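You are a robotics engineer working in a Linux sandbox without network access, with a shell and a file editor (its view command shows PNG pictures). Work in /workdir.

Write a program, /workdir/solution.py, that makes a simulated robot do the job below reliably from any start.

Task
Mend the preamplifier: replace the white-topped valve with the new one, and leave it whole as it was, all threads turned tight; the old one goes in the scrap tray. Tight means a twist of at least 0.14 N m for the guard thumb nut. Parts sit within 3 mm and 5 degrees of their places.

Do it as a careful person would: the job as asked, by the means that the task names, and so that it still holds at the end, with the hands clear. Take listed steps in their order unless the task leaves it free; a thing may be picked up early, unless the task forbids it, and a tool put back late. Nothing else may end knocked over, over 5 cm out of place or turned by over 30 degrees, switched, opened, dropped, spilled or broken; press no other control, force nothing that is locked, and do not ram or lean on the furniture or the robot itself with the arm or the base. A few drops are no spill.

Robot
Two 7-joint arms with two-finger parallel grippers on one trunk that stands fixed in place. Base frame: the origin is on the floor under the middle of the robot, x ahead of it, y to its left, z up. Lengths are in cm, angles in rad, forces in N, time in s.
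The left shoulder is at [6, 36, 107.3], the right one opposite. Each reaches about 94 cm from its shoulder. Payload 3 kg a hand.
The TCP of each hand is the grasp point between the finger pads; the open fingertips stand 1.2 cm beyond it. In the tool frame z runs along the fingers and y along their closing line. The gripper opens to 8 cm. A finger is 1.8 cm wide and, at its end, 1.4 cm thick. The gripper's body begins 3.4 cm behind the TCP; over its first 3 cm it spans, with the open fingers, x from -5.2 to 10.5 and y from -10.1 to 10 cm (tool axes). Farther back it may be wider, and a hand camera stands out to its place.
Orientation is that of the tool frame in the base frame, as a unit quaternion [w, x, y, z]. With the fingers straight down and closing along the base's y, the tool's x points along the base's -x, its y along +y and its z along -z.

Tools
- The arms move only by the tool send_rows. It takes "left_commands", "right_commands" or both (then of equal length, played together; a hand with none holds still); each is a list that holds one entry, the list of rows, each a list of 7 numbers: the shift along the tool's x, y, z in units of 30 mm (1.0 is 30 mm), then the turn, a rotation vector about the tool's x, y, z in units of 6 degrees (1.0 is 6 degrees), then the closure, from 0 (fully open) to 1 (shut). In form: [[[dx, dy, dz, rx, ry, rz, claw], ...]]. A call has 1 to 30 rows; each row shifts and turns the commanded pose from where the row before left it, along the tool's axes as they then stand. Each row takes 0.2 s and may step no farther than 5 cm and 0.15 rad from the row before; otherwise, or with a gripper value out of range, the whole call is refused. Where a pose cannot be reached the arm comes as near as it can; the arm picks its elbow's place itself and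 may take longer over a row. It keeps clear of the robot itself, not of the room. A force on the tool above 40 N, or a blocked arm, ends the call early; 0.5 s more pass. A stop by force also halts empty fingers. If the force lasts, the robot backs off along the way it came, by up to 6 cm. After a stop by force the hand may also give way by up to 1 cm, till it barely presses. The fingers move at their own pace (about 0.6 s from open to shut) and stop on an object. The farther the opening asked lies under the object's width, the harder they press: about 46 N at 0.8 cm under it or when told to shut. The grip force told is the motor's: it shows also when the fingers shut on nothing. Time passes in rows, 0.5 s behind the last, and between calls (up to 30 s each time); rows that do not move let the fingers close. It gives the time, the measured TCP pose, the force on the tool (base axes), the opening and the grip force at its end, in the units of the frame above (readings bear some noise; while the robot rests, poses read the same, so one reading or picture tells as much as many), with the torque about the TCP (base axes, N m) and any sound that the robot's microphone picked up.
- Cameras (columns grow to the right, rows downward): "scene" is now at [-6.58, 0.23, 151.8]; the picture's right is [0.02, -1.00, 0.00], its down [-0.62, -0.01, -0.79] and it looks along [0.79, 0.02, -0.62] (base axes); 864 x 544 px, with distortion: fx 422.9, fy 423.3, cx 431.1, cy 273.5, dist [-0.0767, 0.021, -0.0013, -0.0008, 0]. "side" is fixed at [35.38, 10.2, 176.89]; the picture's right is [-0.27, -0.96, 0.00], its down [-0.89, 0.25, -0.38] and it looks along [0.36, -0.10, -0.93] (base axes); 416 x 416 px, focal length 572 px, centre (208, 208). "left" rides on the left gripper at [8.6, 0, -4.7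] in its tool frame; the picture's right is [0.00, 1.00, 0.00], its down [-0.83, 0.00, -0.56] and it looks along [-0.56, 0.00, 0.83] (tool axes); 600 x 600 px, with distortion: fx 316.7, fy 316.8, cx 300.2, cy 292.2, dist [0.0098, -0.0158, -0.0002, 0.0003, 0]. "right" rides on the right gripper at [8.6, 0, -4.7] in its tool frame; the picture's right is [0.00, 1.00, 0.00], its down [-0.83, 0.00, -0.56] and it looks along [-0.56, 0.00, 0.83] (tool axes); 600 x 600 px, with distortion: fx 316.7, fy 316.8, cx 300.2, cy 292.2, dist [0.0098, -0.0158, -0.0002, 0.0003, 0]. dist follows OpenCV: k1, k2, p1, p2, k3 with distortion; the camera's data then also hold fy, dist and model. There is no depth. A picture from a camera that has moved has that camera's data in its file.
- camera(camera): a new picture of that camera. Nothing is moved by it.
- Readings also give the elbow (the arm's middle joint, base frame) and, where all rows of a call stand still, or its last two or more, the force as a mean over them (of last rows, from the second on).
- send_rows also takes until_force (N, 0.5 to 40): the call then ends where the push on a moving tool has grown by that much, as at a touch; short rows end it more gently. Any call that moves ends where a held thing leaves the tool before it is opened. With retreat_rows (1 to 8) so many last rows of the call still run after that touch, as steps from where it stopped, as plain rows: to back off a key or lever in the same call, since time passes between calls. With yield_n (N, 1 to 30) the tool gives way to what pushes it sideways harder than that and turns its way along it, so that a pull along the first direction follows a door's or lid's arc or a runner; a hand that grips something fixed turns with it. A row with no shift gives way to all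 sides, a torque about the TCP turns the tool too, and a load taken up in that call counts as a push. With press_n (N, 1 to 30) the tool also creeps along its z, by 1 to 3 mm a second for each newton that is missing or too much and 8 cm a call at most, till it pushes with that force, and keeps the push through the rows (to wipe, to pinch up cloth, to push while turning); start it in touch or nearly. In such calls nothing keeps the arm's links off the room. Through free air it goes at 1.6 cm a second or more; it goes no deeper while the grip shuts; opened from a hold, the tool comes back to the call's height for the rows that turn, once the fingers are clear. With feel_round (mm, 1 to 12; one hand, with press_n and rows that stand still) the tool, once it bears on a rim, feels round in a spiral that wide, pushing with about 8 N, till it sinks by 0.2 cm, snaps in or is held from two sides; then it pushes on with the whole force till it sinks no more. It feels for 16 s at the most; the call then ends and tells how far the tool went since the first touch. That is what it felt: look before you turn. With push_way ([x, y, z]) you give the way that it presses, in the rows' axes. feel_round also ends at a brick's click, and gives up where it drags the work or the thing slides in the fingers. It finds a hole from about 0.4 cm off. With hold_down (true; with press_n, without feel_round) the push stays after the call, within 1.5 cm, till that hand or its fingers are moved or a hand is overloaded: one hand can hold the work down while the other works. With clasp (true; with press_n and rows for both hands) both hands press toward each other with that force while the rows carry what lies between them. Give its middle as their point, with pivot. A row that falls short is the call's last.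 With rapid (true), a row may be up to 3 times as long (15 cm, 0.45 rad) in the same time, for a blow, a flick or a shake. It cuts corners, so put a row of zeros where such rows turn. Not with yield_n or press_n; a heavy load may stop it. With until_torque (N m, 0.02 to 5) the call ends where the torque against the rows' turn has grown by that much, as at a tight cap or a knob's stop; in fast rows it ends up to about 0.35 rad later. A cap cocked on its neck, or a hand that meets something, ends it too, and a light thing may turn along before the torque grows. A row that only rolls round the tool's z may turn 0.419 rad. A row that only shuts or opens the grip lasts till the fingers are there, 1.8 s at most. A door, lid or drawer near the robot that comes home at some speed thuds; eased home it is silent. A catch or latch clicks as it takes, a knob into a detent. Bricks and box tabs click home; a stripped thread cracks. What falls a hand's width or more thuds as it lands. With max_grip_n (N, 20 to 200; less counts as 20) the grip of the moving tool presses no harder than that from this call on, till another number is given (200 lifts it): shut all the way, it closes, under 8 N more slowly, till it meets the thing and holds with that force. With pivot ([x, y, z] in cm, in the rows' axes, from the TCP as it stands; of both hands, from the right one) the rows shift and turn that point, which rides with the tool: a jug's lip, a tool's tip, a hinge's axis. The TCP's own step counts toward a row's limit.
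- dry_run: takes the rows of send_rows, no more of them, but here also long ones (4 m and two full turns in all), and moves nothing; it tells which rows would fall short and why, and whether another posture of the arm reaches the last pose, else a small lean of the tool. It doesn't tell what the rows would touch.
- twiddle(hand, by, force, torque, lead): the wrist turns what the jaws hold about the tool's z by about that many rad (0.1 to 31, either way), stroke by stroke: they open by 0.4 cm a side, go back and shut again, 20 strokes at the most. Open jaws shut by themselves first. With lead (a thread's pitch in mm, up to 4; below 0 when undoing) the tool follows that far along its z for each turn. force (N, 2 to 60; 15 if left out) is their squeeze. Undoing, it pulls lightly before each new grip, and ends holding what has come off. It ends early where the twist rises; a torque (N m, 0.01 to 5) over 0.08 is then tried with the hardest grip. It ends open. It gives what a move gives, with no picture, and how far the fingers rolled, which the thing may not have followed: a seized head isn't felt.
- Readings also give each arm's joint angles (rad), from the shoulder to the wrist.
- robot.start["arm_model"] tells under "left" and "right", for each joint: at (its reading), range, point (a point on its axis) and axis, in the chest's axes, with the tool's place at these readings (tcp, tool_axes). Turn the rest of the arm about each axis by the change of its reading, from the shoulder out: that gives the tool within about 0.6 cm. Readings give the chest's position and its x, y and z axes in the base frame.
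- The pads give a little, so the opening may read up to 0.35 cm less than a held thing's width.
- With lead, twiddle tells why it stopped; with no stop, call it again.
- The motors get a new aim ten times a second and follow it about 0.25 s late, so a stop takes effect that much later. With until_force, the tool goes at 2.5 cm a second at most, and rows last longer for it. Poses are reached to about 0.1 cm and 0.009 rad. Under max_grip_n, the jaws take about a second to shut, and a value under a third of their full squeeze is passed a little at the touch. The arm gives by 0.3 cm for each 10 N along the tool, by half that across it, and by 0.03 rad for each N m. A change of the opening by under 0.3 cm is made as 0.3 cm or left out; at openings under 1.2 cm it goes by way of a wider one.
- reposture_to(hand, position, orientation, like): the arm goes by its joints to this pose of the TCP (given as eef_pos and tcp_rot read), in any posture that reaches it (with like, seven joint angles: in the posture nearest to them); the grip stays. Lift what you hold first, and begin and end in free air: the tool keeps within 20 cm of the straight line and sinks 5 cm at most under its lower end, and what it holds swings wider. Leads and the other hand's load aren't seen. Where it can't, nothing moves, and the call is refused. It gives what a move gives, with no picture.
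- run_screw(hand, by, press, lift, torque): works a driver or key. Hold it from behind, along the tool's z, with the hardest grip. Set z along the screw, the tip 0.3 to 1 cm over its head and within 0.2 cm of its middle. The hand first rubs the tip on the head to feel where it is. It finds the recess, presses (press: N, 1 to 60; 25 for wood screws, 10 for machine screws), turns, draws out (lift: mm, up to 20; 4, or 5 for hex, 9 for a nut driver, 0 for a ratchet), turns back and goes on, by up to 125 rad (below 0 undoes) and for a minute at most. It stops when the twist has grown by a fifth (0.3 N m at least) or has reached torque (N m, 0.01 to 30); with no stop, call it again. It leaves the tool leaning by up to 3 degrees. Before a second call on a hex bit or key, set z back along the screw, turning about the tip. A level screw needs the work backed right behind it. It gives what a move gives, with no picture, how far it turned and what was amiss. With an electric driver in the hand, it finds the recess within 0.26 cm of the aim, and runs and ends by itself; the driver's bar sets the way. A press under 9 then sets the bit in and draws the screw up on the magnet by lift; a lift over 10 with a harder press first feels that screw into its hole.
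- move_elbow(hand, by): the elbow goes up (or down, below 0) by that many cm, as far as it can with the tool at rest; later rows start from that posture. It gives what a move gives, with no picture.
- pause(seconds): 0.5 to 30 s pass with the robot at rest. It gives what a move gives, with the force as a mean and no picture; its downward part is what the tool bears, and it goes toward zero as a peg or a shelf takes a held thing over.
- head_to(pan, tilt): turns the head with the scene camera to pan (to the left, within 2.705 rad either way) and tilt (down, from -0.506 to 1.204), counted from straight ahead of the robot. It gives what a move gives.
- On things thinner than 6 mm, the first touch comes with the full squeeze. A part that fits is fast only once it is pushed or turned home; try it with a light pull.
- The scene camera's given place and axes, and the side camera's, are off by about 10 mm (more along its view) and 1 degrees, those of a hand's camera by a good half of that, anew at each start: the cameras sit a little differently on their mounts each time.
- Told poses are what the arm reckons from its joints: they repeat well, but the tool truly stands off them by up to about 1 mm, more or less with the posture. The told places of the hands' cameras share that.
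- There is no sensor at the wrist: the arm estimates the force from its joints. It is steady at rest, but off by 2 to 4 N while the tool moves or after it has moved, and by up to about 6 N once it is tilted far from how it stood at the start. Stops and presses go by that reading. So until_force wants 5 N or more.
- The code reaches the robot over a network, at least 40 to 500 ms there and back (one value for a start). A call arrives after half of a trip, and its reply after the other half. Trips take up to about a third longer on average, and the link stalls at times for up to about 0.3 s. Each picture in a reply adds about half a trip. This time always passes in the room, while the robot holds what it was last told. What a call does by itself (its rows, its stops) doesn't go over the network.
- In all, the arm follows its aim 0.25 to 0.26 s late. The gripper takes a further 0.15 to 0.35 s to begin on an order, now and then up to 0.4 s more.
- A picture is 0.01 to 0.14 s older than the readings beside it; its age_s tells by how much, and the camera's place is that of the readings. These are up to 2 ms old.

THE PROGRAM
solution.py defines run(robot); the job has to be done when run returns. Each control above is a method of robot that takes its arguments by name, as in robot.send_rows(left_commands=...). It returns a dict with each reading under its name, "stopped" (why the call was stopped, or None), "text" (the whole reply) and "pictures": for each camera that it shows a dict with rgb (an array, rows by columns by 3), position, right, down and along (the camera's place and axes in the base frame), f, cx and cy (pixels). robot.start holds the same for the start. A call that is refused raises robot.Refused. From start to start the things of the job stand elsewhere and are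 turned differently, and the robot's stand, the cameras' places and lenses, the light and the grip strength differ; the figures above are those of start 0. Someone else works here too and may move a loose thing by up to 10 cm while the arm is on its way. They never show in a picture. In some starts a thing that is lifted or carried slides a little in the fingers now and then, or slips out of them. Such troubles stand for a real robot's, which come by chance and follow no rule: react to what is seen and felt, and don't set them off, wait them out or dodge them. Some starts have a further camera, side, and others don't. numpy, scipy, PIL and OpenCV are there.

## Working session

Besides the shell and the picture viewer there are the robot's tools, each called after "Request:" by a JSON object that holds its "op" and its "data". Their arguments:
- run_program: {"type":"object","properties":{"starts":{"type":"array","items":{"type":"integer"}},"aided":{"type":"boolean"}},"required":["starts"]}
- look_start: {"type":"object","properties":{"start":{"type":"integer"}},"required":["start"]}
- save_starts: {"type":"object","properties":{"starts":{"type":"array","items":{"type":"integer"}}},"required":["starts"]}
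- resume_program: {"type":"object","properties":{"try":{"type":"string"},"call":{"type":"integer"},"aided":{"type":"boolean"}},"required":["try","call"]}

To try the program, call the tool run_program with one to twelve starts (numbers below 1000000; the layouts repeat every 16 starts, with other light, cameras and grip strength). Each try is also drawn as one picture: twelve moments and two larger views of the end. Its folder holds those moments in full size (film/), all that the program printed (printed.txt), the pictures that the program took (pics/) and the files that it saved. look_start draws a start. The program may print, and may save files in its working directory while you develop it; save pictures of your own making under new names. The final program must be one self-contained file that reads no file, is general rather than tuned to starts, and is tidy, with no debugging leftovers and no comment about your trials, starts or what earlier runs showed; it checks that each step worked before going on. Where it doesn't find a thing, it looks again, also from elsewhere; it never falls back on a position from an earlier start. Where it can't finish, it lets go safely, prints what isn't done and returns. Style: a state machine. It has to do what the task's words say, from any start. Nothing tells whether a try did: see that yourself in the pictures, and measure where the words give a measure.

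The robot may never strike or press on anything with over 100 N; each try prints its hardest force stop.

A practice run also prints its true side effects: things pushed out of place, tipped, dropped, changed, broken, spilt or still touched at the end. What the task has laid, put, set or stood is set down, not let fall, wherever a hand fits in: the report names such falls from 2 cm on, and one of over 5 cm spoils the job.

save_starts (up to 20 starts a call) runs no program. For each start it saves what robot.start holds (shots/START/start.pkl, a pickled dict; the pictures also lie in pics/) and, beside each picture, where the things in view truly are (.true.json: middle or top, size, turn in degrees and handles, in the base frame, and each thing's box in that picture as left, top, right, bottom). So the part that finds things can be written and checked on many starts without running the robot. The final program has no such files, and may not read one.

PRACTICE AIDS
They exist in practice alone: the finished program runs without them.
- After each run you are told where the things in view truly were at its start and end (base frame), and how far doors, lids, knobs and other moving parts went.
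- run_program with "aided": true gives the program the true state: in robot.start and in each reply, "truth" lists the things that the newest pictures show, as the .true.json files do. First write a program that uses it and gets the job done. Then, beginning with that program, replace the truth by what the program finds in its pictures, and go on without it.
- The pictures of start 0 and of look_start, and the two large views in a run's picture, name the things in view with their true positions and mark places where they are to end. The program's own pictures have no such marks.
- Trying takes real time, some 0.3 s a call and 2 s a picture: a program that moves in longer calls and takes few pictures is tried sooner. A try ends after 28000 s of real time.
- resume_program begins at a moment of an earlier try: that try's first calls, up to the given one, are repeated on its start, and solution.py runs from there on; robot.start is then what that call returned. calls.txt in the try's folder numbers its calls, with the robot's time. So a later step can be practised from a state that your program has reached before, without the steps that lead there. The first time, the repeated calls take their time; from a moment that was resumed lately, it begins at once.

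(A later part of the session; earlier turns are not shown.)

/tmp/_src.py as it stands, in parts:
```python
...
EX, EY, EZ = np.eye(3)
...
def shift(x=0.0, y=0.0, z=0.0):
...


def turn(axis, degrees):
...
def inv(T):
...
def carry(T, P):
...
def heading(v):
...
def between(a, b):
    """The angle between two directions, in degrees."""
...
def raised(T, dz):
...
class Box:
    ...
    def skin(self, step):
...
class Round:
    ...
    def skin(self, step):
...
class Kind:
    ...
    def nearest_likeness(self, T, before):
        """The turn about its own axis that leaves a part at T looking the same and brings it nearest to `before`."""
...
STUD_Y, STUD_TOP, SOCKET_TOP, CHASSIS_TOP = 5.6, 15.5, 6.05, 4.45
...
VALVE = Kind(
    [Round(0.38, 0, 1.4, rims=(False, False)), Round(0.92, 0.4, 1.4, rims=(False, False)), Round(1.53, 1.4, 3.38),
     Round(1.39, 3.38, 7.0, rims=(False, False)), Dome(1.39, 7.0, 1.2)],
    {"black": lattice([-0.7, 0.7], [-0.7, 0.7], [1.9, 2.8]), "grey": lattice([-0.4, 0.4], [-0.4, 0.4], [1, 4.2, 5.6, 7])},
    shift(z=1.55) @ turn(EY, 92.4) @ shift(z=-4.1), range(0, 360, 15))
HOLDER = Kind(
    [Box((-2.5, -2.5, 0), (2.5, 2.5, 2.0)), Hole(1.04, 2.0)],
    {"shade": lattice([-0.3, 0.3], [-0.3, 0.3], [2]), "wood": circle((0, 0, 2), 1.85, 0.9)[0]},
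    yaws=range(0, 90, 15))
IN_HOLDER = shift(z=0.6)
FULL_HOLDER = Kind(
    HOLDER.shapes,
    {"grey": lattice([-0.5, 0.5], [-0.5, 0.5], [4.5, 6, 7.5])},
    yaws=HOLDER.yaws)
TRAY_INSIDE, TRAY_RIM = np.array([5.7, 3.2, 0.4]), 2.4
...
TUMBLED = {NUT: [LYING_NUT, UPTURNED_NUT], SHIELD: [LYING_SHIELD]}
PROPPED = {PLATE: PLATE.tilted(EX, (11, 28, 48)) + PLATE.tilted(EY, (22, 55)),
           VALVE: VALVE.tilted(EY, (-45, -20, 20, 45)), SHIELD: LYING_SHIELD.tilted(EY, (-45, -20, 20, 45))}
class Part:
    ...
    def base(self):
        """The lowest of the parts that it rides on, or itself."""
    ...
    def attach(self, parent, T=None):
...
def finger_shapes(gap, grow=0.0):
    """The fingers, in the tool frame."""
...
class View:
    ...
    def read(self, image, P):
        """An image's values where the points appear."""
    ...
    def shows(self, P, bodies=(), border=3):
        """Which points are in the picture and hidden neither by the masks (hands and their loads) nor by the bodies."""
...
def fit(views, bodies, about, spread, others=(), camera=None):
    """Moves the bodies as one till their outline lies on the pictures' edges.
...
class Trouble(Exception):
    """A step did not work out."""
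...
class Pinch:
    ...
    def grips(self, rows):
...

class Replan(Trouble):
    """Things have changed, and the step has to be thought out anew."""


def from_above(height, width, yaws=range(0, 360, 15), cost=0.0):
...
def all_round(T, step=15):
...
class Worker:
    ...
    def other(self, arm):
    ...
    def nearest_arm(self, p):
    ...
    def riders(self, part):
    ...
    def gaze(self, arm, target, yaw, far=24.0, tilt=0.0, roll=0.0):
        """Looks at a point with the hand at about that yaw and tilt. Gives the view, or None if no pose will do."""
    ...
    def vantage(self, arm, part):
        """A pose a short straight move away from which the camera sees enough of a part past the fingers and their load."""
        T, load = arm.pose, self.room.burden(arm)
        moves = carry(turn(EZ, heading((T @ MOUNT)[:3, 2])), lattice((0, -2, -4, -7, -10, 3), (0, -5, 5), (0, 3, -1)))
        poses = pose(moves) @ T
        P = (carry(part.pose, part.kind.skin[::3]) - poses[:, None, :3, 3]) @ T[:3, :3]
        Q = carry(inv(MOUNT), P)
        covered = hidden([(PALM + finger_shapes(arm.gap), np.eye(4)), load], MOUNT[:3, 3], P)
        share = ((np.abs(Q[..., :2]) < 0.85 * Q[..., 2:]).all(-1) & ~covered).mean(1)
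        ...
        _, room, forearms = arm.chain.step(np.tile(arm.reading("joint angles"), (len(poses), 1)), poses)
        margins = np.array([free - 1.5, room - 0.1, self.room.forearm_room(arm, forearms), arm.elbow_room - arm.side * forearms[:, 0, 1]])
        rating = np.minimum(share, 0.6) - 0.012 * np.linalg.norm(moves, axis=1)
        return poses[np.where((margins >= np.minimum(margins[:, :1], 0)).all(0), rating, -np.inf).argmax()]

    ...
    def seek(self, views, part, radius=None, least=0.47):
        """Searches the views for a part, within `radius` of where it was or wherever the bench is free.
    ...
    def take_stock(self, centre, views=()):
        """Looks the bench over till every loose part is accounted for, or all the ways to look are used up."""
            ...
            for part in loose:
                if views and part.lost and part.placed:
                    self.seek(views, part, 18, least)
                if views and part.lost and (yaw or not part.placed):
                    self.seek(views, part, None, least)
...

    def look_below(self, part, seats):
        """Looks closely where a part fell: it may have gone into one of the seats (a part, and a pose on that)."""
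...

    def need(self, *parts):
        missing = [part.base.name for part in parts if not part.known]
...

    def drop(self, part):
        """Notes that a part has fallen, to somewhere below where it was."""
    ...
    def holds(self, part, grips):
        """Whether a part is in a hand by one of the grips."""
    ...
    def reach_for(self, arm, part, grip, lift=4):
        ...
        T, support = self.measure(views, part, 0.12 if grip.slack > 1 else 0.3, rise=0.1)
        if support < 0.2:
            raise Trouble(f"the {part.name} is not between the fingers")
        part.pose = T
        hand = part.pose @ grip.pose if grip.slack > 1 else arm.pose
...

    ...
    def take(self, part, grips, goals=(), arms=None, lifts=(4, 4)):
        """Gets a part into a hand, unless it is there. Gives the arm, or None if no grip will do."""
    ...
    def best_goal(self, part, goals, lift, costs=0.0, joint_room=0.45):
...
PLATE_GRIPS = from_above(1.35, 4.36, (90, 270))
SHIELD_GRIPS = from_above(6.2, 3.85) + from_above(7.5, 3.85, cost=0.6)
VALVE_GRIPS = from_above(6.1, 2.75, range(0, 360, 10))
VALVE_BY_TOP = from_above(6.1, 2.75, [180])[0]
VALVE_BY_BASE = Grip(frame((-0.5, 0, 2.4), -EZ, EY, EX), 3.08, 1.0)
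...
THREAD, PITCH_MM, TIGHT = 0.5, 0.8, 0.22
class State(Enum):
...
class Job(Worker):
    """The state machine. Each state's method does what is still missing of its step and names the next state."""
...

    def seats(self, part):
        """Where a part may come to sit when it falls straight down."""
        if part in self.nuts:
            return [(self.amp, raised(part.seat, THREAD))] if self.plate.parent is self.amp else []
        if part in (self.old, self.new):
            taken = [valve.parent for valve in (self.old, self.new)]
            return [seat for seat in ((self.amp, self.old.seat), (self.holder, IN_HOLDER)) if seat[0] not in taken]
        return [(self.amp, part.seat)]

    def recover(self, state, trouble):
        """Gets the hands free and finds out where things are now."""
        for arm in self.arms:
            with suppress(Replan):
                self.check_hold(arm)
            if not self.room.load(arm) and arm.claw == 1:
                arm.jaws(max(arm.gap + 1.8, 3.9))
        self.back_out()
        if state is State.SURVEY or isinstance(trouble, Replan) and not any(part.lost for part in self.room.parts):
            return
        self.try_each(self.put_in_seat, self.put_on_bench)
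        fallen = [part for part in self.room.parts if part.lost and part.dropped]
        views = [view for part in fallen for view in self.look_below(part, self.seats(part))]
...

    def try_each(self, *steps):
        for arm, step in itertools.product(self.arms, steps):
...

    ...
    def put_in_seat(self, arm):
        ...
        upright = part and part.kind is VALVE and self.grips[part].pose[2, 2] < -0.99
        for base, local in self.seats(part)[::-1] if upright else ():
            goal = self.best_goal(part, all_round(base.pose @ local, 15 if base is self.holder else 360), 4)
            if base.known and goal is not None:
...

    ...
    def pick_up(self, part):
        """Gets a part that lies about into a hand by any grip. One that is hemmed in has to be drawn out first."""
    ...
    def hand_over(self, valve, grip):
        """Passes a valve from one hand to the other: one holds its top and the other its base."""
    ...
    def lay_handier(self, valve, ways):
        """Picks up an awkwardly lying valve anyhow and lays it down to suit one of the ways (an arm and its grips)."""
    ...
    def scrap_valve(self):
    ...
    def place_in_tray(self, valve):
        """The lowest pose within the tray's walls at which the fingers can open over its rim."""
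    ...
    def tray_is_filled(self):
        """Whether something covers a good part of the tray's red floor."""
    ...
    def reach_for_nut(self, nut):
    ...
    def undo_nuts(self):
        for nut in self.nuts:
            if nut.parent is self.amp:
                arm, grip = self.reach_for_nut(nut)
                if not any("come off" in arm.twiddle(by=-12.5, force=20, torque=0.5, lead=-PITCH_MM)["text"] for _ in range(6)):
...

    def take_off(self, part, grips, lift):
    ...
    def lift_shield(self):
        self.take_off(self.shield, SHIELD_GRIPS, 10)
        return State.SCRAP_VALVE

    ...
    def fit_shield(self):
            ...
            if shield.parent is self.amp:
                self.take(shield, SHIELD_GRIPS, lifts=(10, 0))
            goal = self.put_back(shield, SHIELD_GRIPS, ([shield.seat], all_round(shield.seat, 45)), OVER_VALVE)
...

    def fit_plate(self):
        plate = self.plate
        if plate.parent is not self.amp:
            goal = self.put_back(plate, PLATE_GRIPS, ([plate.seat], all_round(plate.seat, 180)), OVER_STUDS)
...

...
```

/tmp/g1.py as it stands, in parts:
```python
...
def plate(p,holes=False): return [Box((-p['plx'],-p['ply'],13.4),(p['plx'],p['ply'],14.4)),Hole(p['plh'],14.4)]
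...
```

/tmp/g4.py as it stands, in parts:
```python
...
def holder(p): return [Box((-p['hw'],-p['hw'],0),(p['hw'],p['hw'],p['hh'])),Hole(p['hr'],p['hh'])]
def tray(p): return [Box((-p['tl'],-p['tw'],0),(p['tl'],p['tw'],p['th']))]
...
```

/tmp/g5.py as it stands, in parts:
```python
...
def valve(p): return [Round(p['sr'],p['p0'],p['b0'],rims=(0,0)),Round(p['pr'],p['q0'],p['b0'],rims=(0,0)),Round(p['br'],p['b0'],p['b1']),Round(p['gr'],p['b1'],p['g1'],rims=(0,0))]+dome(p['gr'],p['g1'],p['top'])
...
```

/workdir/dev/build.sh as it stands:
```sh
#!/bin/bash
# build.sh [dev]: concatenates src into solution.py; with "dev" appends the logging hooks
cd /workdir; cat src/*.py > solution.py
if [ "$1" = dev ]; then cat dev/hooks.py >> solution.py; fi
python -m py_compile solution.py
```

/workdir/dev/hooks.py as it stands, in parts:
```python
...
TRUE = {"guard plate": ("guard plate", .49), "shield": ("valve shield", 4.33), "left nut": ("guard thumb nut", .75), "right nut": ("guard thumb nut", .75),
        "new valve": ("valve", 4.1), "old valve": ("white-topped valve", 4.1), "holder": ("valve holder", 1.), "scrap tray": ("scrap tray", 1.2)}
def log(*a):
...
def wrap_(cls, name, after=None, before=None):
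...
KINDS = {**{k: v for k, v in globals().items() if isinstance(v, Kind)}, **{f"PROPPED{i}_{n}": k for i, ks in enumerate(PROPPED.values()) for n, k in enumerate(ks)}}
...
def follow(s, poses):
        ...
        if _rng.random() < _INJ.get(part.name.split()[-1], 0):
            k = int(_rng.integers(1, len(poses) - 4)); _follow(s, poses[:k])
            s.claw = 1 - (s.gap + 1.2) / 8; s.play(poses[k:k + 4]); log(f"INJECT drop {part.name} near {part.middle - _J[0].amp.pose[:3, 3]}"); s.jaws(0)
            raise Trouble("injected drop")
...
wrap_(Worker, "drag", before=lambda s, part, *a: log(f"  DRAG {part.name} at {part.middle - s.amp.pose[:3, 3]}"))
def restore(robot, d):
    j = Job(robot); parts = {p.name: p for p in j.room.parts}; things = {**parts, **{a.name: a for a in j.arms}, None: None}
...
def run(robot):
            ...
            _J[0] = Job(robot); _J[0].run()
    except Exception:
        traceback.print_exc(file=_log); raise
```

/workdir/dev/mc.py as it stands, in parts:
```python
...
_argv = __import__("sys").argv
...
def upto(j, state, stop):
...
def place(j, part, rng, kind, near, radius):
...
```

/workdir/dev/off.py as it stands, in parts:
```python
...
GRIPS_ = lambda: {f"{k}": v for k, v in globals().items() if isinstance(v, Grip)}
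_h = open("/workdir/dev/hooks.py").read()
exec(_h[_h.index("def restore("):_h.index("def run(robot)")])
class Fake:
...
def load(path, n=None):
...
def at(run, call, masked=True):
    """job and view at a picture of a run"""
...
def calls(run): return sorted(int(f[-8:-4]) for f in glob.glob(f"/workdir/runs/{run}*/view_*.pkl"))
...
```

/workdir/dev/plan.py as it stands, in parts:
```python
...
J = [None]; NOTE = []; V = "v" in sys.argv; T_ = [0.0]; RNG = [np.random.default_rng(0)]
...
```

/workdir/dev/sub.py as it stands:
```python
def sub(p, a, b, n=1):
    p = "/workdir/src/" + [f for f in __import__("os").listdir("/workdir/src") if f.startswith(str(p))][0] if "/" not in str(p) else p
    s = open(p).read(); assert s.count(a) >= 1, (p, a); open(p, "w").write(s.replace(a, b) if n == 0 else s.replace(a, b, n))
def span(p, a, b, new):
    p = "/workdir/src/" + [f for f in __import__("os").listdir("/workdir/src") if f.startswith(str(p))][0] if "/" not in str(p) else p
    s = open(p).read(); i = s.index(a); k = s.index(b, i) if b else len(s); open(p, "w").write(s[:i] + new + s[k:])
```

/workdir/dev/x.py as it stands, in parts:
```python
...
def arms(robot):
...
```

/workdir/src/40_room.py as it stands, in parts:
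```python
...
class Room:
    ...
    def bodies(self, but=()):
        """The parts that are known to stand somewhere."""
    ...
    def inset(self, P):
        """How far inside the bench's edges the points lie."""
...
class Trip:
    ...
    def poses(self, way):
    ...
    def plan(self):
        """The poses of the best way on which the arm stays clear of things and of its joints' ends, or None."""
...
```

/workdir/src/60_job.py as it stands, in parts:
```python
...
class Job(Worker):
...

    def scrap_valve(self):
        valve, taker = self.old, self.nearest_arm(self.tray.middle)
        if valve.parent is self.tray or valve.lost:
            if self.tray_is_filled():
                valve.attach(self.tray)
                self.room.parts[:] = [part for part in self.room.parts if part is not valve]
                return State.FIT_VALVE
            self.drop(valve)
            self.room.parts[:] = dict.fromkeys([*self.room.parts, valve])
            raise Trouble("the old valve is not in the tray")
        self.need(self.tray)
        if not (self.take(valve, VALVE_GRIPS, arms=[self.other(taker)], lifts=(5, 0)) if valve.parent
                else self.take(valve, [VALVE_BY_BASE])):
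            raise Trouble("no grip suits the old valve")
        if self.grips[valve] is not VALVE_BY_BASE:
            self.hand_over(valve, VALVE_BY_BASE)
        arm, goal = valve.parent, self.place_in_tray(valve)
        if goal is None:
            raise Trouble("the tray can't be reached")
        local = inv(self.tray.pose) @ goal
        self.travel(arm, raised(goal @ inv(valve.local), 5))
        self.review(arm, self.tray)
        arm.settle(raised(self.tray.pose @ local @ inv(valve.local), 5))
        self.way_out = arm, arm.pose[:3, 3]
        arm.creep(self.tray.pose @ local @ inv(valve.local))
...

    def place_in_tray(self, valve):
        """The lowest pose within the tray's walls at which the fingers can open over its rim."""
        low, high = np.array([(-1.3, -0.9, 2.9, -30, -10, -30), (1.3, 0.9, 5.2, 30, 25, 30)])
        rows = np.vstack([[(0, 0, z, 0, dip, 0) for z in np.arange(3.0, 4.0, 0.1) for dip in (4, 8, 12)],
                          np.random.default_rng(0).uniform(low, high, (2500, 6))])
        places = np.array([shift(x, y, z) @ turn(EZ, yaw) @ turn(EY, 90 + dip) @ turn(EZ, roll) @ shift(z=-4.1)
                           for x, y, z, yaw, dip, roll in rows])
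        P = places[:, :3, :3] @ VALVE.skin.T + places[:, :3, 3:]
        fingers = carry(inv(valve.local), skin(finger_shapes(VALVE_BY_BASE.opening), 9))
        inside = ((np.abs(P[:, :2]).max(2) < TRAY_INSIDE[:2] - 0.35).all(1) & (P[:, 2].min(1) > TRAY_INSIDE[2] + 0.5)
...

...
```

```bash
cd /workdir && python3 - <<'E'
exec(open('dev/sub.py').read())
span(50, "    def look_below(self, part, seats):", "    def need(self", '''    def look_closely(self, target):
        arm = self.nearest_arm(target)
        return list(filter(None, [self.gaze(arm, target, yaw * arm.side, 21) for yaw in (0, -70)]))

    def rate_seat(self, views, part, seat):
        """How well the views bear out that a part sits in a seat, and its pose there."""
        T = seat.pose @ part.kind.nearest_likeness(seat.pose, part.pose)
        middle, play = T @ pose(part.kind.skin.mean(0)), np.array(seat.play)
        move, support = fit(views, [(part.kind.shapes, T)], middle, play, self.room.bodies())
        strayed = (np.abs((inv(middle) @ move @ middle)[:3, 3]) > 2 * play[:3] + 0.1).any()
        return 0.0 if strayed else support - 0.04 * np.count_nonzero(play[3:]), move @ T

    def look_below(self, part, seats):
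        """Looks where a part fell, and first at the seats nearby that may have caught it. Gives the views."""
        off = lambda seat: np.linalg.norm((seat.pose[:3, 3] - part.middle)[:2])
        seats, views = sorted((seat for seat in seats if off(seat) < 10), key=off), []
        if seats:
            views = self.look_closely(carry(seats[0].pose, part.kind.middle))
        if views:
            rating, T, seat = max(((*self.rate_seat(views, part, seat), seat) for seat in seats), key=lambda found: found[0])
            if rating > 0.42:
                part.attach(seat.base, T)
                return views
        return views + self.look_closely(part.middle)

''')
sub(50, '''class Replan(Trouble):''', '''class Seat(NamedTuple):
    """A place on `base` that may catch a falling part, and the play that it has there (cm, degrees)."""
    base: Part
    local: np.ndarray
    play: tuple = (0.1, 0.1, 0.15, 0, 0, 0)

    @property
    def pose(self):
        return self.base.pose @ self.local


class Replan(Trouble):''')
span(60, "    def seats(self, part):", "    def recover(", '''    def seats(self, part):
        """Where a part may come to sit when it falls."""
        if part in (self.old, self.new):
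            taken = [valve.parent for valve in (self.old, self.new)]
            return [seat for seat in (Seat(self.holder, IN_HOLDER), Seat(self.amp, self.old.seat)) if seat.base not in taken]
        if part is self.shield:
            others = [(shift(y=y) @ part.seat, (0.35, 0.35, 0.1, 0, 0, 0)) for y in (-STUD_Y, STUD_Y)]
        elif part is self.plate:
            others = [(raised(part.seat, 1.4), (0.4, 0.6, 0.6, 7, 7, 5))]
        else:
            others = [(raised(part.seat, THREAD), Seat._field_defaults["play"]), (raised(part.seat, 1.1), (0.3, 0.3, 0.1, 8, 8, 0))]
        return [Seat(self.amp, part.seat), *(Seat(self.amp, *other) for other in others)]

    def sits(self, part, within):
        """Whether a part is in its own place on the preamplifier, or at most that far above it."""
        return part.parent is self.amp and np.linalg.norm((part.local - part.seat)[:3, 3]) < within

''')
span(60, "        fallen = [part for part in self.room.parts if part.lost and part.dropped]", "    def try_each", '''        for valve in self.riders(self.holder) if self.holder.lost and self.room.whim else ():
            self.drop(valve)
        missing = [part for part in self.room.parts if part.lost]
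        views = [view for part in missing if part.dropped for view in self.look_below(part, self.seats(part))]
        self.holder.kind = FULL_HOLDER if self.riders(self.holder) else HOLDER
        self.take_stock(self.amp.pose[:3, 3], views)
        for part in missing:
            if part.dropped and part.known:
                self.seek(self.look_closely(part.middle) or views, part, 4, 0.38)

''')
sub(60, '''        for base, local in self.seats(part)[::-1] if upright else ():
            goal = self.best_goal(part, all_round(base.pose @ local, 15 if base is self.holder else 360), 4)''', '''        for base, local, _ in self.seats(part) if upright else ():
            goal = self.best_goal(part, all_round(base.pose @ local, 15 if base is self.holder else 360), 4)''')
sub(50, '''                if views and part.lost and part.placed:
                    self.seek''', '''                if views and part.lost and part.placed:
                    part.dropped |= bool(yaw) and part.kinds[0] in (*TUMBLED, *PROPPED)
                    self.seek''')
sub(50, '''        if support < 0.2:
            raise Trouble(f"the {part.name} is not between''', '''        if support < 0.2:
            self.drop(part)
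            raise Trouble(f"the {part.name} is not between''')
sub(50, '''        rating = np.minimum(share, 0.6) - 0.012 * np.linalg.norm(moves, axis=1)
''', '''        brink = np.maximum(0, 5 - self.room.inset(self.room.load(arm).middle + moves))
        rating = np.minimum(share, 0.6) - 0.012 * np.linalg.norm(moves, axis=1) - 0.015 * brink
''')
sub(60, "from_above(7.5, 3.85, cost=0.6)", "from_above(7.5, 3.85, cost=0.6) + from_above(8.3, 3.85, cost=1.5)")
sub(60, "self.take_off(self.shield, SHIELD_GRIPS, 10)", "self.take_off(self.shield, SHIELD_GRIPS, 11.5)")
sub(60, "self.take(shield, SHIELD_GRIPS, lifts=(10, 0))", "self.take(shield, SHIELD_GRIPS, lifts=(11.5, 0))")
sub(60, "        if plate.parent is not self.amp:", "        if not self.sits(plate, 0.45):")
sub(60, '''            if nut.parent is self.amp:
                arm = self.reach_for_nut(nut)[0]''', '''            if self.sits(nut, THREAD + 0.35):
                arm = self.reach_for_nut(nut)[0]''')
E
cat > /tmp/t1.py <<'E'
exec(open("/workdir/dev/off.py").read())
import re
for d in sorted(glob.glob("/workdir/runs/03[089]*")):
    for l in open(d + "/log.txt"):
        m = re.match(r"\[(\d+) \d+s\]   look_below (.*?) -> (\S+) (.*)", l)
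        if not m: continue
        run, call = d.split("/")[-1], int(m[1]); cs = [c for c in calls(run) if c <= call][-2:]
        if len(cs) < 2: break
        try: (j, a, v), (_, _, w) = at(run, cs[1]), at(run, cs[0])
        except Exception as e: print(run, e); break
        part = [p for p in (j.new, j.old, j.shield, j.plate, *j.nuts) if p.name == m[2]][0]
        if not part.lost: continue
        out = [f"{j.rate_seat([v, w], part, s)[0]:.2f}" for s in j.seats(part)]
        print(run, call, m[2], m[3], out, "amp", j.amp.pose[:2, 3], "spot", part.middle[:2], m[4][:70])
        if "-> None" in l and ("-60" in m[4] or "-59" in m[4] or ", 0.7]" in m[4] or "5.6]" in m[4] or "2.0]" in m[4] or "88." in m[4]): break
E
OMP_NUM_THREADS=1 python3 /tmp/t1.py 2>&1 | cut -c1-200 | head -50
```

```text
030_start44 110 guard plate preamplifier ['0.74', '0.00'] amp [76.06 10.02] spot [76.08 10.03] [([76.0, 10.0, 93.9], -90.0, 0)]
030_start51 235 right nut None ['0.00', '0.00', '-0.08'] amp [76.11 15.  ] spot [74.58 -1.99] [([76.3, 36.1, 80.7], 167.0, 0), ([72.7, -1.7, 81.0], 55.0, 90)]
030_start51 256 right nut None ['0.00', '0.00', '-0.08'] amp [76.2  14.97] spot [72.67 -1.62] [([76.3, 36.1, 80.7], 167.0, 0), ([72.7, -1.7, 81.0], 55.0, 90)]
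030_start51 277 right nut None ['0.00', '0.00', '-0.08'] amp [76.2  14.96] spot [72.65 -1.7 ] [([76.3, 36.1, 80.7], 167.0, 0), ([72.7, -1.7, 81.0], 55.0, 90)]
030_start51 298 right nut None ['0.00', '0.00', '-0.08'] amp [76.19 14.97] spot [72.64 -1.68] [([76.3, 36.1, 80.7], 167.0, 0), ([72.7, -1.7, 81.0], 55.0, 90)]
030_start51 320 right nut None ['0.00', '0.00', '-0.08'] amp [76.18 14.98] spot [72.7  -1.61] [([76.3, 36.1, 80.7], 167.0, 0), ([72.7, -1.7, 81.0], 55.0, 90)]
030_start51 341 right nut None ['0.00', '0.00', '-0.08'] amp [76.18 14.96] spot [72.69 -1.62] [([76.3, 36.1, 80.7], 167.0, 0), ([72.7, -1.7, 81.0], 55.0, 90)]
030_start51 363 right nut None ['0.00', '0.00', '-0.08'] amp [76.2  14.98] spot [72.7  -1.65] [([76.3, 36.1, 80.7], 167.0, 0), ([72.7, -1.7, 81.0], 55.0, 90)]
030_start51 384 right nut None ['0.00', '0.00', '-0.08'] amp [76.19 14.98] spot [72.66 -1.64] [([76.3, 36.1, 80.7], 167.0, 0), ([72.7, -1.7, 81.0], 55.0, 90)]
030_start51 406 right nut None ['0.00', '0.00', '-0.08'] amp [76.21 15.  ] spot [72.68 -1.63] [([76.3, 36.1, 80.7], 167.0, 0), ([72.7, -1.7, 81.0], 55.0, 90)]
030_start51 427 right nut None ['0.00', '0.00', '-0.08'] amp [76.2  14.98] spot [72.64 -1.67] [([76.3, 36.1, 80.7], 167.0, 0), ([72.7, -1.7, 81.0], 55.0, 90)]
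030_start51 449 right nut None ['0.00', '0.00', '-0.08'] amp [76.2 15. ] spot [72.68 -1.64] [([76.3, 36.1, 80.7], 167.0, 0), ([72.7, -1.7, 81.0], 55.0, 90)]
038_start58 234 guard plate None ['0.00', '-0.12'] amp [70.87 10.01] spot [71.05 35.78] [([70.0, 34.1, 81.8], -39.0, 11)]
038_start58 246 guard plate None ['0.00', '-0.12'] amp [70.87 10.01] spot [71.05 35.78] [([70.0, 34.1, 81.8], -39.0, 11)]
038_start58 258 guard plate None ['0.00', '-0.12'] amp [70.87 10.01] spot [71.05 35.78] [([70.0, 34.1, 81.8], -39.0, 11)]
038_start58 270 guard plate None ['0.00', '-0.12'] amp [70.87 10.01] spot [71.05 35.78] [([70.0, 34.1, 81.8], -39.0, 11)]
038_start58 282 guard plate None ['0.00', '-0.12'] amp [70.93  9.99] spot [71.05 35.78] [([70.0, 34.1, 81.8], -39.0, 11)]
038_start58 294 guard plate None ['0.00', '-0.12'] amp [70.95  9.97] spot [71.05 35.78] [([70.0, 34.1, 81.8], -39.0, 11)]
038_start58 306 guard plate None ['0.00', '-0.12'] amp [70.97  9.99] spot [71.05 35.78] [([70.0, 34.1, 81.8], -39.0, 11)]
038_start58 318 guard plate None ['0.00', '-0.12'] amp [70.97  9.99] spot [71.05 35.78] [([70.0, 34.1, 81.8], -39.0, 11)]
038_start58 330 guard plate None ['0.00', '-0.12'] amp [70.96  9.99] spot [71.05 35.78] [([70.0, 34.1, 81.8], -39.0, 11)]
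038_start58 342 guard plate None ['0.52', '-0.12'] amp [70.95 10.  ] spot [71.05 35.78] [([70.0, 34.1, 81.8], -39.0, 11)]
038_start58 354 guard plate None ['0.00', '-0.12'] amp [71.06 10.01] spot [71.05 35.78] [([70.0, 34.1, 81.8], -39.0, 11)]
038_start58 366 guard plate None ['0.50', '-0.12'] amp [71.06 10.01] spot [71.05 35.78] [([70.0, 34.1, 81.8], -39.0, 11)]
038_start58 378 guard plate None ['0.00', '-0.12'] amp [71.06 10.01] spot [71.05 35.78] [([70.0, 34.1, 81.8], -39.0, 11)]
038_start58 390 guard plate None ['0.00', '-0.12'] amp [71.    9.98] spot [71.05 35.78] [([70.0, 34.1, 81.8], -39.0, 11)]
038_start61 258 right nut None ['0.02', '0.14', '-0.08'] amp [71.07 15.07] spot [67.44  5.39] [([69.3, 39.0, 80.7], 162.0, 0), ([66.2, 5.5, 81.0], -129.0, 90)]
038_start65 115 guard plate preamplifier ['0.79', '0.00'] amp [66.17 20.13] spot [66.13 20.16] [([66.0, 20.0, 93.9], -90.0, 0)]
039_start71 57 new valve None ['0.09'] amp [66.08 10.03] spot [64.61 15.51] [([800.0, -326.6, -6002.3], 29.0, 147)]
039_start72 53 new valve None ['0.08'] amp [76.13 15.01] spot [73.13 36.48] [([73.6, 36.0, 81.5], -81.0, 93)]
039_start72 116 left nut None ['0.00', '0.00', '-0.08'] amp [76.15 14.97] spot [74.34 38.05] [([74.4, 33.5, 80.7], 116.0, 0), ([76.1, 9.4, 95.1], -90.0, 0)]
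039_start72 142 right nut None ['0.17', '0.44', '0.10'] amp [76.08 15.02] spot [74.99  2.42] [([74.4, 33.5, 80.7], 116.0, 0), ([75.2, 4.7, 80.7], 53.0, 0)]
039_start72 195 old valve None ['0.00'] amp [76.09 15.05] spot [ 72.08 -10.79] [([73.9, -9.8, 81.5], -113.0, 93)]
039_start72 376 new valve None ['0.05', '0.14'] amp [76.11 14.99] spot [79.18 29.34] [([72.3, 31.1, 81.5], -80.0, 93)]
039_start73 101 left nut None ['0.00', '0.00', '-0.08'] amp [71.1   0.04] spot [71.38 18.54] [([47.0, 6.7, 0.7], -166.0, 180), ([71.1, -5.6, 95.1], -90.0, 0)]
039_start74 101 left nut None ['0.00', '0.00', '-0.08'] amp [71.09 10.06] spot [70.01 26.73] [([15.8, -4.3, 5.6], -124.0, 90), ([71.1, 4.4, 95.1], -90.0, 0)]
039_start75 130 guard plate None ['0.00', '-0.12'] amp [61.11 14.98] spot [61.44 47.07] [([61.4, 44.0, 80.5], -25.0, 0)]
039_start76 80 left nut None ['0.00', '0.00', '-0.08'] amp [76.17 10.02] spot [75.13 27.37] [([75.5, 19.6, 80.7], 154.0, 0), ([76.1, 4.4, 95.1], -90.0, 0)]
039_start76 135 shield None ['0.82', '0.10', '0.11'] amp [76.12 10.07] spot [75.77 16.79] [([76.1, 10.0, 88.9], -87.0, 0)]
039_start78 98 right nut None ['0.00', '0.00', '-0.08'] amp [71.09  4.97] spot [71.2  19.33] [([69.5, 33.2, 80.7], 117.0, 0), ([71.0, 8.2, 95.1], 98.0, 0)]
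039_start78 150 shield None ['0.17', '0.15', '0.89'] amp [71.09  4.94] spot [73.16 16.02] [([71.6, 10.3, 88.8], -63.0, 0)]
039_start79 52 new valve None ['0.07'] amp [76.15  5.06] spot [75.11 28.95] [([81.4, 23.4, 81.5], 151.0, 93)]
039_start79 145 guard plate preamplifier ['0.79', '0.00'] amp [76.13  5.06] spot [76.12  5.1 ] [([76.1, 5.0, 93.9], -90.0, 0)]
039_start79 179 shield None ['0.31', '0.03', '0.17'] amp [76.14  4.97] spot [75.39 21.84] [([-11.5, 58.2, 2.0], 132.0, 90)]
039_start80 208 shield None ['0.21', '0.17', '0.18'] amp [76.08  4.97] spot [77.89 14.82] [([82.5, 15.7, 83.3], 139.0, 110)]
039_start80 224 shield None ['0.15', '0.20', '0.16'] amp [76.02  4.98] spot [77.89 14.82] [([82.5, 15.7, 83.3], 139.0, 110)]
039_start80 257 shield None ['0.29', '0.00', '0.09'] amp [76.01  4.97] spot [81.3  20.56] [([83.3, 21.4, 82.0], -155.0, 90)]
039_start82 151 old valve None ['0.26'] amp [76.1  4.9] spot [73.86 -7.55] [([807.9, -431.4, -5998.6], 29.0, 59)]
039_start86 160 guard plate None ['0.00', '-0.12'] amp [70.98  9.9 ] spot [69.37 46.11] [([68.3, 42.1, 81.4], -47.0, 7)]
039_start86 224 old valve None ['0.65'] amp [70.95  9.92] spot [67.93 -9.75] [([805.7, -424.2, -5997.6], -175.0, 28)]
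```

```bash
cd /workdir && grep -h "inspect" runs/038*/log.txt runs/039*/log.txt | awk '{print $4,$5,$6}' | sort | awk '{k=$1" "$2; a[k]=a[k]" "substr($3,5)} END{for(k in a) print k, a[k]}'; cat > /tmp/t2.py <<'E'
exec(open("/workdir/dev/off.py").read())
def tints(views, kind, T, others):
    r = []
    for tint, P in kind.tints.items():
        P = carry(T, P); s = np.concatenate([v.tint(tint, P[v.shows(P, others)]) for v in views]); r.append(round(float(s.mean()), 2) if len(s) else None)
    return r
for run, call, name in [("039_start72", 142, "right nut"), ("039_start86", 224, "old valve"), ("039_start82", 151, "old valve"), ("038_start58", 342, "guard plate"), ("039_start79", 145, "guard plate"), ("039_start76", 135, "shield"), ("039_start79", 179, "shield"), ("039_start78", 150, "shield")]:
    cs = [c for c in calls(run) if c <= call][-2:]; (j, a, v), (_, _, w) = at(run, cs[1]), at(run, cs[0])
    part = [p for p in (j.new, j.old, j.shield, j.plate, *j.nuts) if p.name == name][0]
    print(run, name, [(round(r, 2), tints([v, w], part.kind, T, j.room.bodies())) for r, T in (j.rate_seat([v, w], part, s) for s in j.seats(part))])
# nuts on studs, from the survey's close views
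for run in ("039_start72", "039_start75", "039_start77", "039_start80"):
    cs = calls(run); 
    for c in cs[-2:]:
        j, a, v = at(run, c)
    (j, a, v), (_, _, w) = at(run, cs[-1]), at(run, cs[-2])
    for part in j.nuts:
        if part.parent is j.amp:
            part.attach(None); part.lost = True
            print(run, part.name, [(round(r, 2), tints([v, w], part.kind, T, j.room.bodies())) for r, T in (j.rate_seat([v, w], part, s) for s in j.seats(part))])
E
OMP_NUM_THREADS=1 python3 /tmp/t2.py 2>&1 | cut -c1-200
```

```text
guard plate  0.63 0.70 0.70 0.72 0.75 0.75 0.76 0.76 0.82 0.84 0.85
left nut  0.77 0.82 0.84 0.84 0.84 0.88 0.89 0.91 0.92 0.92 0.92
right nut  0.79 0.80 0.81 0.83 0.84 0.86 0.86 0.86 0.88 0.90 0.93
039_start72 right nut [(np.float64(0.17), [0.0]), (np.float64(0.44), [0.0]), (np.float64(0.1), [0.0])]
039_start86 old valve [(np.float64(0.65), [0.01, 0.96])]
039_start82 old valve [(np.float64(0.26), [0.15, 0.49])]
038_start58 guard plate [(np.float64(0.52), [1.0]), (np.float64(-0.12), [0.49])]
039_start79 guard plate [(np.float64(0.79), [1.0]), (0.0, [1.0])]
039_start76 shield [(np.float64(0.82), [1.0, 0.68]), (np.float64(0.1), [0.46, 0.28]), (np.float64(0.11), [0.93, 0.76])]
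039_start79 shield [(np.float64(0.31), [0.78, 0.0]), (np.float64(0.03), [None, None]), (np.float64(0.17), [0.87, 0.63])]
039_start78 shield [(np.float64(0.17), [0.57, 0.0]), (np.float64(0.15), [0.0, None]), (np.float64(0.89), [1.0, 0.81])]
039_start75 left nut [(np.float64(0.92), [1.0]), (np.float64(0.34), [0.8]), (np.float64(0.47), [0.49])]
039_start75 right nut [(np.float64(0.88), [1.0]), (0.0, [1.0]), (np.float64(0.25), [0.26])]
039_start77 left nut [(np.float64(0.7), [1.0]), (np.float64(0.42), [0.86]), (np.float64(0.51), [0.43])]
039_start77 right nut [(np.float64(0.91), [1.0]), (0.0, [1.0]), (np.float64(0.29), [0.29])]
039_start80 left nut [(np.float64(0.91), [0.99]), (0.0, [0.99]), (np.float64(0.52), [0.53])]
039_start80 right nut [(np.float64(0.93), [1.0]), (np.float64(0.36), [0.91]), (np.float64(0.37), [0.56])]
```

```bash
cd /workdir && python3 - <<'E'
exec(open('dev/sub.py').read())
sub(50, "            if rating > 0.42:\n                part.attach(seat.base, T)", "            if rating > 0.55:\n                part.attach(seat.base, T)")
span(60, "    def scrap_valve(self):", "        local = inv(self.tray.pose) @ goal", '''    def scrap_valve(self):
        valve, taker = self.old, self.nearest_arm(self.tray.middle)
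        over_tray = (np.abs(carry(inv(self.tray.pose), valve.middle)) < TRAY_INSIDE)[:2].all()
        if valve.parent is self.tray or valve.lost or valve.dropped and over_tray:
            if self.tray_is_filled():
                valve.attach(self.tray)
                self.room.parts[:] = [part for part in self.room.parts if part is not valve]
                return State.FIT_VALVE
            self.drop(valve)
            self.room.parts[:] = dict.fromkeys([*self.room.parts, valve])
            raise Trouble("the old valve is not in the tray")
        self.need(self.tray)
        ways = [(arm, [VALVE_BY_BASE]) for arm in (taker, self.other(taker))]
        if valve.parent and not self.take(valve, VALVE_GRIPS, arms=[self.other(taker)], lifts=(5, 0)):
            raise Trouble("no grip suits the old valve")
        if not any(self.take(valve, grips, arms=[arm]) for arm, grips in ways):
            self.pick_up(valve)
        if valve.parent is not taker and self.holds(valve, [VALVE_BY_BASE, *VALVE_GRIPS]):
            self.hand_over(valve, VALVE_BY_TOP if self.holds(valve, [VALVE_BY_BASE]) else VALVE_BY_BASE)
        arm, goal = valve.parent, self.place_in_tray(valve)
        if goal is None:
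            self.lay_handier(valve, ways)
            return State.SCRAP_VALVE
''')
span(60, "        low, high = np.array([(-1.3, -0.9, 2.9, -30, -10, -30)", "        P = places[:, :3, :3] @ VALVE.skin.T", '''        low, high = np.array([(-1.3, -0.9, 2.9, -30, -10, -30), (1.3, 0.9, 5.2, 30, 25, 30)])
        squarely = itertools.product([0], [0], np.arange(3.0, 5.0, 0.1), [0], (4, 8, 12, -8, -28, -36, -44), (0, 180))
        rows = np.vstack([list(squarely), self.room.dice.uniform(low, high, (2500, 6))])
        x, y, z, yaw, dip, roll = rows.T
        places = pose(rows[:, :3]) @ turn(EZ, yaw) @ turn(EY, 90 + dip) @ turn(EZ, roll) @ shift(z=-4.1)
''')
sub(60, "x, y, z, yaw, dip, roll = rows.T", "yaw, dip, roll = rows.T[3:]")
sub(60, "skin(finger_shapes(VALVE_BY_BASE.opening), 9))", "skin(finger_shapes(self.grips[valve].opening), 9))")
sub('/workdir/dev/hooks.py', "k = int(_rng.integers(1, len(poses) - 4)); _follow(s, poses[:k])", "k = int(_rng.integers(1, len(poses) - 3)); _follow(s, poses[:k])")
sub('/workdir/dev/hooks.py', "s.play(poses[k:k + 4])", "s.play(poses[k:k + 3])")
sub('/workdir/dev/hooks.py', 'def restore(robot, d):', '''class Gone(BaseException): pass
def _gone(s, r, part, seats):
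    for t in s.arms[0].readings.get("truth", []):
        if t["name"] == TRUE[part.name][0] and t.get("centre", [0, 0, 99])[2] < 70: log("GONE", t["name"], t["centre"]); raise Gone
wrap_(Worker, "look_below", _gone)
wrap_(Worker, "rate_seat", lambda s, r, views, part, seat: log(f"  seat {part.name} {seat.local[:3, 3]} {r[0]:.2f}"))
def restore(robot, d):''')
sub('/workdir/dev/hooks.py', '    except Exception:\n        traceback', '    except Gone: print("GONE")\n    except Exception:\n        traceback')
E
cat dev/mc.py | head -40
```

```text
"""coverage of displaced / dropped parts: mc.py LAYOUTS trials"""
_argv = __import__("sys").argv
_s = open("/workdir/dev/plan.py").read(); exec(_s[:_s.index('if __name__ == "__main__"')])
import copy
class Halt(Exception): pass
def upto(j, state, stop):
    f = getattr(Job, stop.name.lower())
    def h(s): raise Halt
    setattr(Job, stop.name.lower(), h)
    try:
        with contextlib.redirect_stdout(io.StringIO()): j.run(state)
    except Halt: pass
    setattr(Job, stop.name.lower(), f)
    for a in j.arms: put(a, a.home, a.home_joints)
def place(j, part, rng, kind, near, radius):
    for _ in range(300):
        p = near + np.r_[rng.uniform(-1, 1, 2) * radius, 0]; p[2] = j.room.height
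        T = pose(p) @ turn(EZ, rng.uniform(0, 360)) @ kind.rest
        others = j.room.bodies([part])
        if part in j.nuts and j.amp.kind.shapes[0].distance(carry(inv(j.amp.pose), p + EZ)) < -0.6: T = raised(T, CHASSIS_TOP + .01)
        P = carry(T, kind.skin)
        if j.room.inset(p) > 1.5 and distance(others, P).min() > 0 and KDTree(j.room.clutter).query(P)[0].min() > 1.0 and KDTree(j.room.clutter[j.room.clutter[:, 2] < j.room.height + 4, :2]).query(P[:, :2])[0].min() > 0.7 and p[0] < j.amp.pose[0, 3] + 12:
            part.kind, part.pose = kind, T; return True
def verdict(j, part, grips):
    if part.kind is part.kinds[0] and j.choose(part, grips, lifts=(4, 0)): return "direct"
    if j.choose(part, UPENDING.get(part.kind, []), lifts=(3, 0)): return "upend"
    P = [p for p in PINCHES if p.kind is part.kind]
    if any(j.choose(part, j.roomiest(a, part, P), arms=[a], lifts=(3, 0)) for a in sorted(j.arms, key=lambda arm: np.linalg.norm(arm.shoulder - part.middle))): return "aslant"
    return "drag" if max(j.plan_drag(a, part, [g for p in P for g in p.samples], BEARINGS.get(part.kind, []))[0] for a in j.arms) > -np.inf else "NONE"
tot = Counter(); bad = []
for n in eval(_argv[1]):
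    J[0] = j = load(f"/workdir/dev/st/{n}.pkl", n); rng = np.random.default_rng(n); st = State.STAND_VALVE; NOTE.clear()
    for stop, part, grips, kinds in ((State.FIT_SHIELD, j.shield, SHIELD_GRIPS, [LYING_SHIELD, SHIELD]), (State.FIT_PLATE, j.plate, PLATE_GRIPS, [PLATE]), (State.TIGHTEN_NUTS, j.nuts[0], NUT_GRIPS, [NUT, LYING_NUT, LYING_NUT, UPTURNED_NUT])):
        upto(j, st, stop); st = stop; T0 = part.pose
        if stop is State.FIT_SHIELD: print(n, " ".join(x for x in NOTE if "@" in x), flush=True)
        for k in range(int(_argv[2])):
            for how in ("moved", "dropped"):
                part.kind, part.pose = part.kinds[0], T0
                if how == "moved": jostle(j, part, rng)
                else:
```

```bash
cd /workdir && cat > dev/mcold.py <<'E'
"""old valve dropped somewhere: mcold.py LAYOUTS trials"""
_s0 = open("/workdir/dev/mc.py").read(); exec(_s0[:_s0.index("def verdict")])
_ho = Job.hand_over
Job.hand_over = lambda s, v, g: (NOTE.append("HO"), _ho(s, v, g))[1]
_pt = Job.place_in_tray
def pt(s, v):
    g = _pt(s, v)
    if g is not None: NOTE.append(f"tray z{carry(g, (0, 0, 4.1))[2] - 80:.1f} dip{between(g[:3, 2], EZ) - 90:.0f}")
    return g
Job.place_in_tray = pt
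for n in eval(_argv[1]):
    J[0] = j0 = load(f"/workdir/dev/st/{n}.pkl", n); rng = np.random.default_rng(n)
    upto(j0, State.STAND_VALVE, State.SCRAP_VALVE); j0.refused = Fake.Refused
    for k in range(int(_argv[2])):
        J[0] = j = copy.deepcopy(j0, {id(x): x for x in [*KINDS.values(), *(a.robot for a in j0.arms)]}); NOTE.clear(); t = time.process_time()
        j.old.attach(None); j.old.dropped = True
        place(j, j.old, rng, VALVE, j.amp.pose[:3, 3] + (0, -8, 0), np.array([9, 26])); where = (j.old.middle - j.amp.pose[:3, 3])[:2].round()
        out = io.StringIO(); f = Job.fit_valve
        def h(s): raise Halt
        Job.fit_valve = h; ok = False
        try:
            with contextlib.redirect_stdout(out): j.run(State.SCRAP_VALVE)
        except Halt: ok = True
        Job.fit_valve = f
        lines = Counter(l.split(": ", 1)[-1][:50] for l in out.getvalue().split("\n") if l)
        print(n, "OK " if ok else "BAD", where, f"{heading(j.old.pose[:3, 2]):.0f} cpu {time.process_time() - t:.0f}", " ".join(x for x in NOTE if x not in ("elb", "repost"))[:120], dict(lines) or "", flush=True)
E
export OMP_NUM_THREADS=1; (timeout 550 python3 dev/mcold.py "[0,2,4,6]" 6 > /tmp/p0.txt 2>&1 &  timeout 550 python3 dev/mcold.py "[8,9,13,15]" 6 > /tmp/p1.txt 2>&1; wait); cat /tmp/p0.txt /tmp/p1.txt | cut -c1-260
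```

```text
0 OK  [  6. -32.] 82 cpu 1 tray z3.3 dip12 r:old 
0 OK  [-6. 11.] 90 cpu 3 tray z4.7 dip-2 l:old 
0 OK  [ -4. -12.] 82 cpu 1 tray z3.3 dip12 r:old 
0 OK  [-5. 11.] -116 cpu 3 tray z5.0 dip17 l:old 
0 OK  [-5. 15.] 88 cpu 2 tray z5.2 dip15 l:old 
0 OK  [  8. -28.] -98 cpu 1 tray z3.5 dip-8 r:old 
2 OK  [ -6. -31.] 104 cpu 1 tray z3.3 dip12 r:old 
2 OK  [ 3. 17.] 104 cpu 5 l:old@[-4,-16] tray z3.3 dip12 r:old 
2 OK  [-3. 14.] -76 cpu 6 l:old@[-1,-14] tray z3.3 dip12 r:old 
2 OK  [-5. 12.] -76 cpu 6 l:old@[-6,38] HO tray z3.5 dip-28 r:old 
2 BAD [-1. 13.] -139 cpu 36  {"the old valve can't be reached": 15, 'put the old valve in the scrap tray; fit the new v': 1}
2 OK  [  5. -13.] 88 cpu 2 tray z3.2 dip16 r:old 
4 OK  [  8. -16.] -38 cpu 45 CLOSE right 0.18 at [ 83.4  -11.28  83.26] CLOSE right 0.18 at [ 83.4  -11.28  83.26] CLOSE right 0.19 at [ 83.05 -10.67 {'the old valve had to be drawn out': 7}
4 OK  [ -5. -10.] 113 cpu 2 tray z3.2 dip14 r:old 
4 OK  [ -6. -22.] -57 cpu 1 tray z3.3 dip12 r:old 
4 BAD [  7. -14.] -94 cpu 79 CLOSE right 0.12 at [82.19 -8.97 83.12] CLOSE right 0.12 at [82.19 -8.97 83.12] CLOSE right 0.16 at [81.99 -8.63 83.12]  {'the old valve had to be drawn out': 15, 'put the old valve in the scrap tray; fit the new v': 1}
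4 OK  [  0. -30.] -57 cpu 2 tray z3.5 dip12 r:old 
4 OK  [ -6. -20.] -57 cpu 3 tray z3.1 dip12 r:old 
6 OK  [  3. -17.] -122 cpu 1 tray z3.5 dip-5 r:old 
6 OK  [  5. -32.] 52 cpu 1 tray z4.4 dip2 r:old 
6 BAD [  7. -11.] -134 cpu 38  {"the old valve can't be reached": 15, 'put the old valve in the scrap tray; fit the new v': 1}
6 BAD [  5. -11.] 2 cpu 125  {'the right arm has no free way': 15, 'put the old valve in the scrap tray; fit the new v': 1}
6 OK  [ -6. -21.] -128 cpu 1 tray z4.3 dip10 r:old 
6 OK  [ -6. -11.] 51 cpu 2 tray z3.5 dip7 r:old 
8 OK  [-3. 17.] 93 cpu 9 CLOSE left 0.07 at [73.27 30.33 83.32] CLOSE left 0.07 at [73.27 30.33 83.32] CLOSE left -0.07 at [73.18 29.94 83.32] CL {'the old valve had to be drawn out': 2}
8 OK  [ -6. -24.] -95 cpu 1 tray z3.3 dip12 r:old 
8 OK  [ -6. -15.] 85 cpu 1 tray z3.3 dip12 r:old 
8 OK  [  2. -23.] 85 cpu 1 tray z3.3 dip12 r:old 
8 OK  [  9. -28.] 100 cpu 5 DRAG[-3.67  3.4 ] tray z3.2 dip-9 r:old {'the old valve had to be drawn out': 1}
8 OK  [  4. -18.] 100 cpu 2 tray z3.2 dip12 r:old 
9 BAD [ 7. 14.] -105 cpu 44  {"the old valve can't be reached": 15, 'put the old valve in the scrap tray; fit the new v': 1}
9 OK  [-7. 16.] 53 cpu 2 tray z3.3 dip12 r:old 
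9 OK  [ -5. -14.] -127 cpu 4 HO tray z3.5 dip-28 r:old 
9 OK  [ -3. -14.] 53 cpu 2 tray z3.3 dip-8 r:old 
9 OK  [ -6. -12.] -137 cpu 2 tray z3.0 dip12 r:old 
9 OK  [  2. -13.] 53 cpu 2 tray z3.1 dip-8 r:old 
13 OK  [  9. -19.] -59 cpu 4 DRAG[-1.11 -4.87] tray z3.1 dip-6 r:old {'the old valve had to be drawn out': 1}
13 OK  [  4. -17.] -41 cpu 2 tray z3.4 dip-8 r:old 
13 BAD [  7. -15.] 96 cpu 40  {"the old valve can't be reached": 15, 'put the old valve in the scrap tray; fit the new v': 1}
13 BAD [  7. -14.] -79 cpu 38  {"the old valve can't be reached": 15, 'put the old valve in the scrap tray; fit the new v': 1}
13 OK  [  5. -18.] 121 cpu 2 tray z3.1 dip18 r:old 
13 OK  [ -0. -25.] 123 cpu 2 tray z3.2 dip-8 r:old 
15 OK  [  7. -14.] 81 cpu 2 tray z3.2 dip-5 r:old 
15 OK  [  7. -29.] -91 cpu 2 tray z3.7 dip12 r:old 
15 OK  [ -3. -32.] -91 cpu 1 tray z3.3 dip12 r:old 
15 OK  [  6. -12.] -93 cpu 2 tray z3.2 dip11 r:old 
15 OK  [  7. -15.] -88 cpu 2 tray z3.3 dip2 r:old 
15 OK  [  7. -33.] -91 cpu 2 tray z3.7 dip-8 r:old 
```

```bash
cd /workdir && echo "{'nut':0.25,'plate':0.35,'shield':0.35,'valve':0.3}" > dev/inject.txt && dev/build.sh dev && python3 -c "import solution" ; rm -f log.txt
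```

```text
(no output)
```

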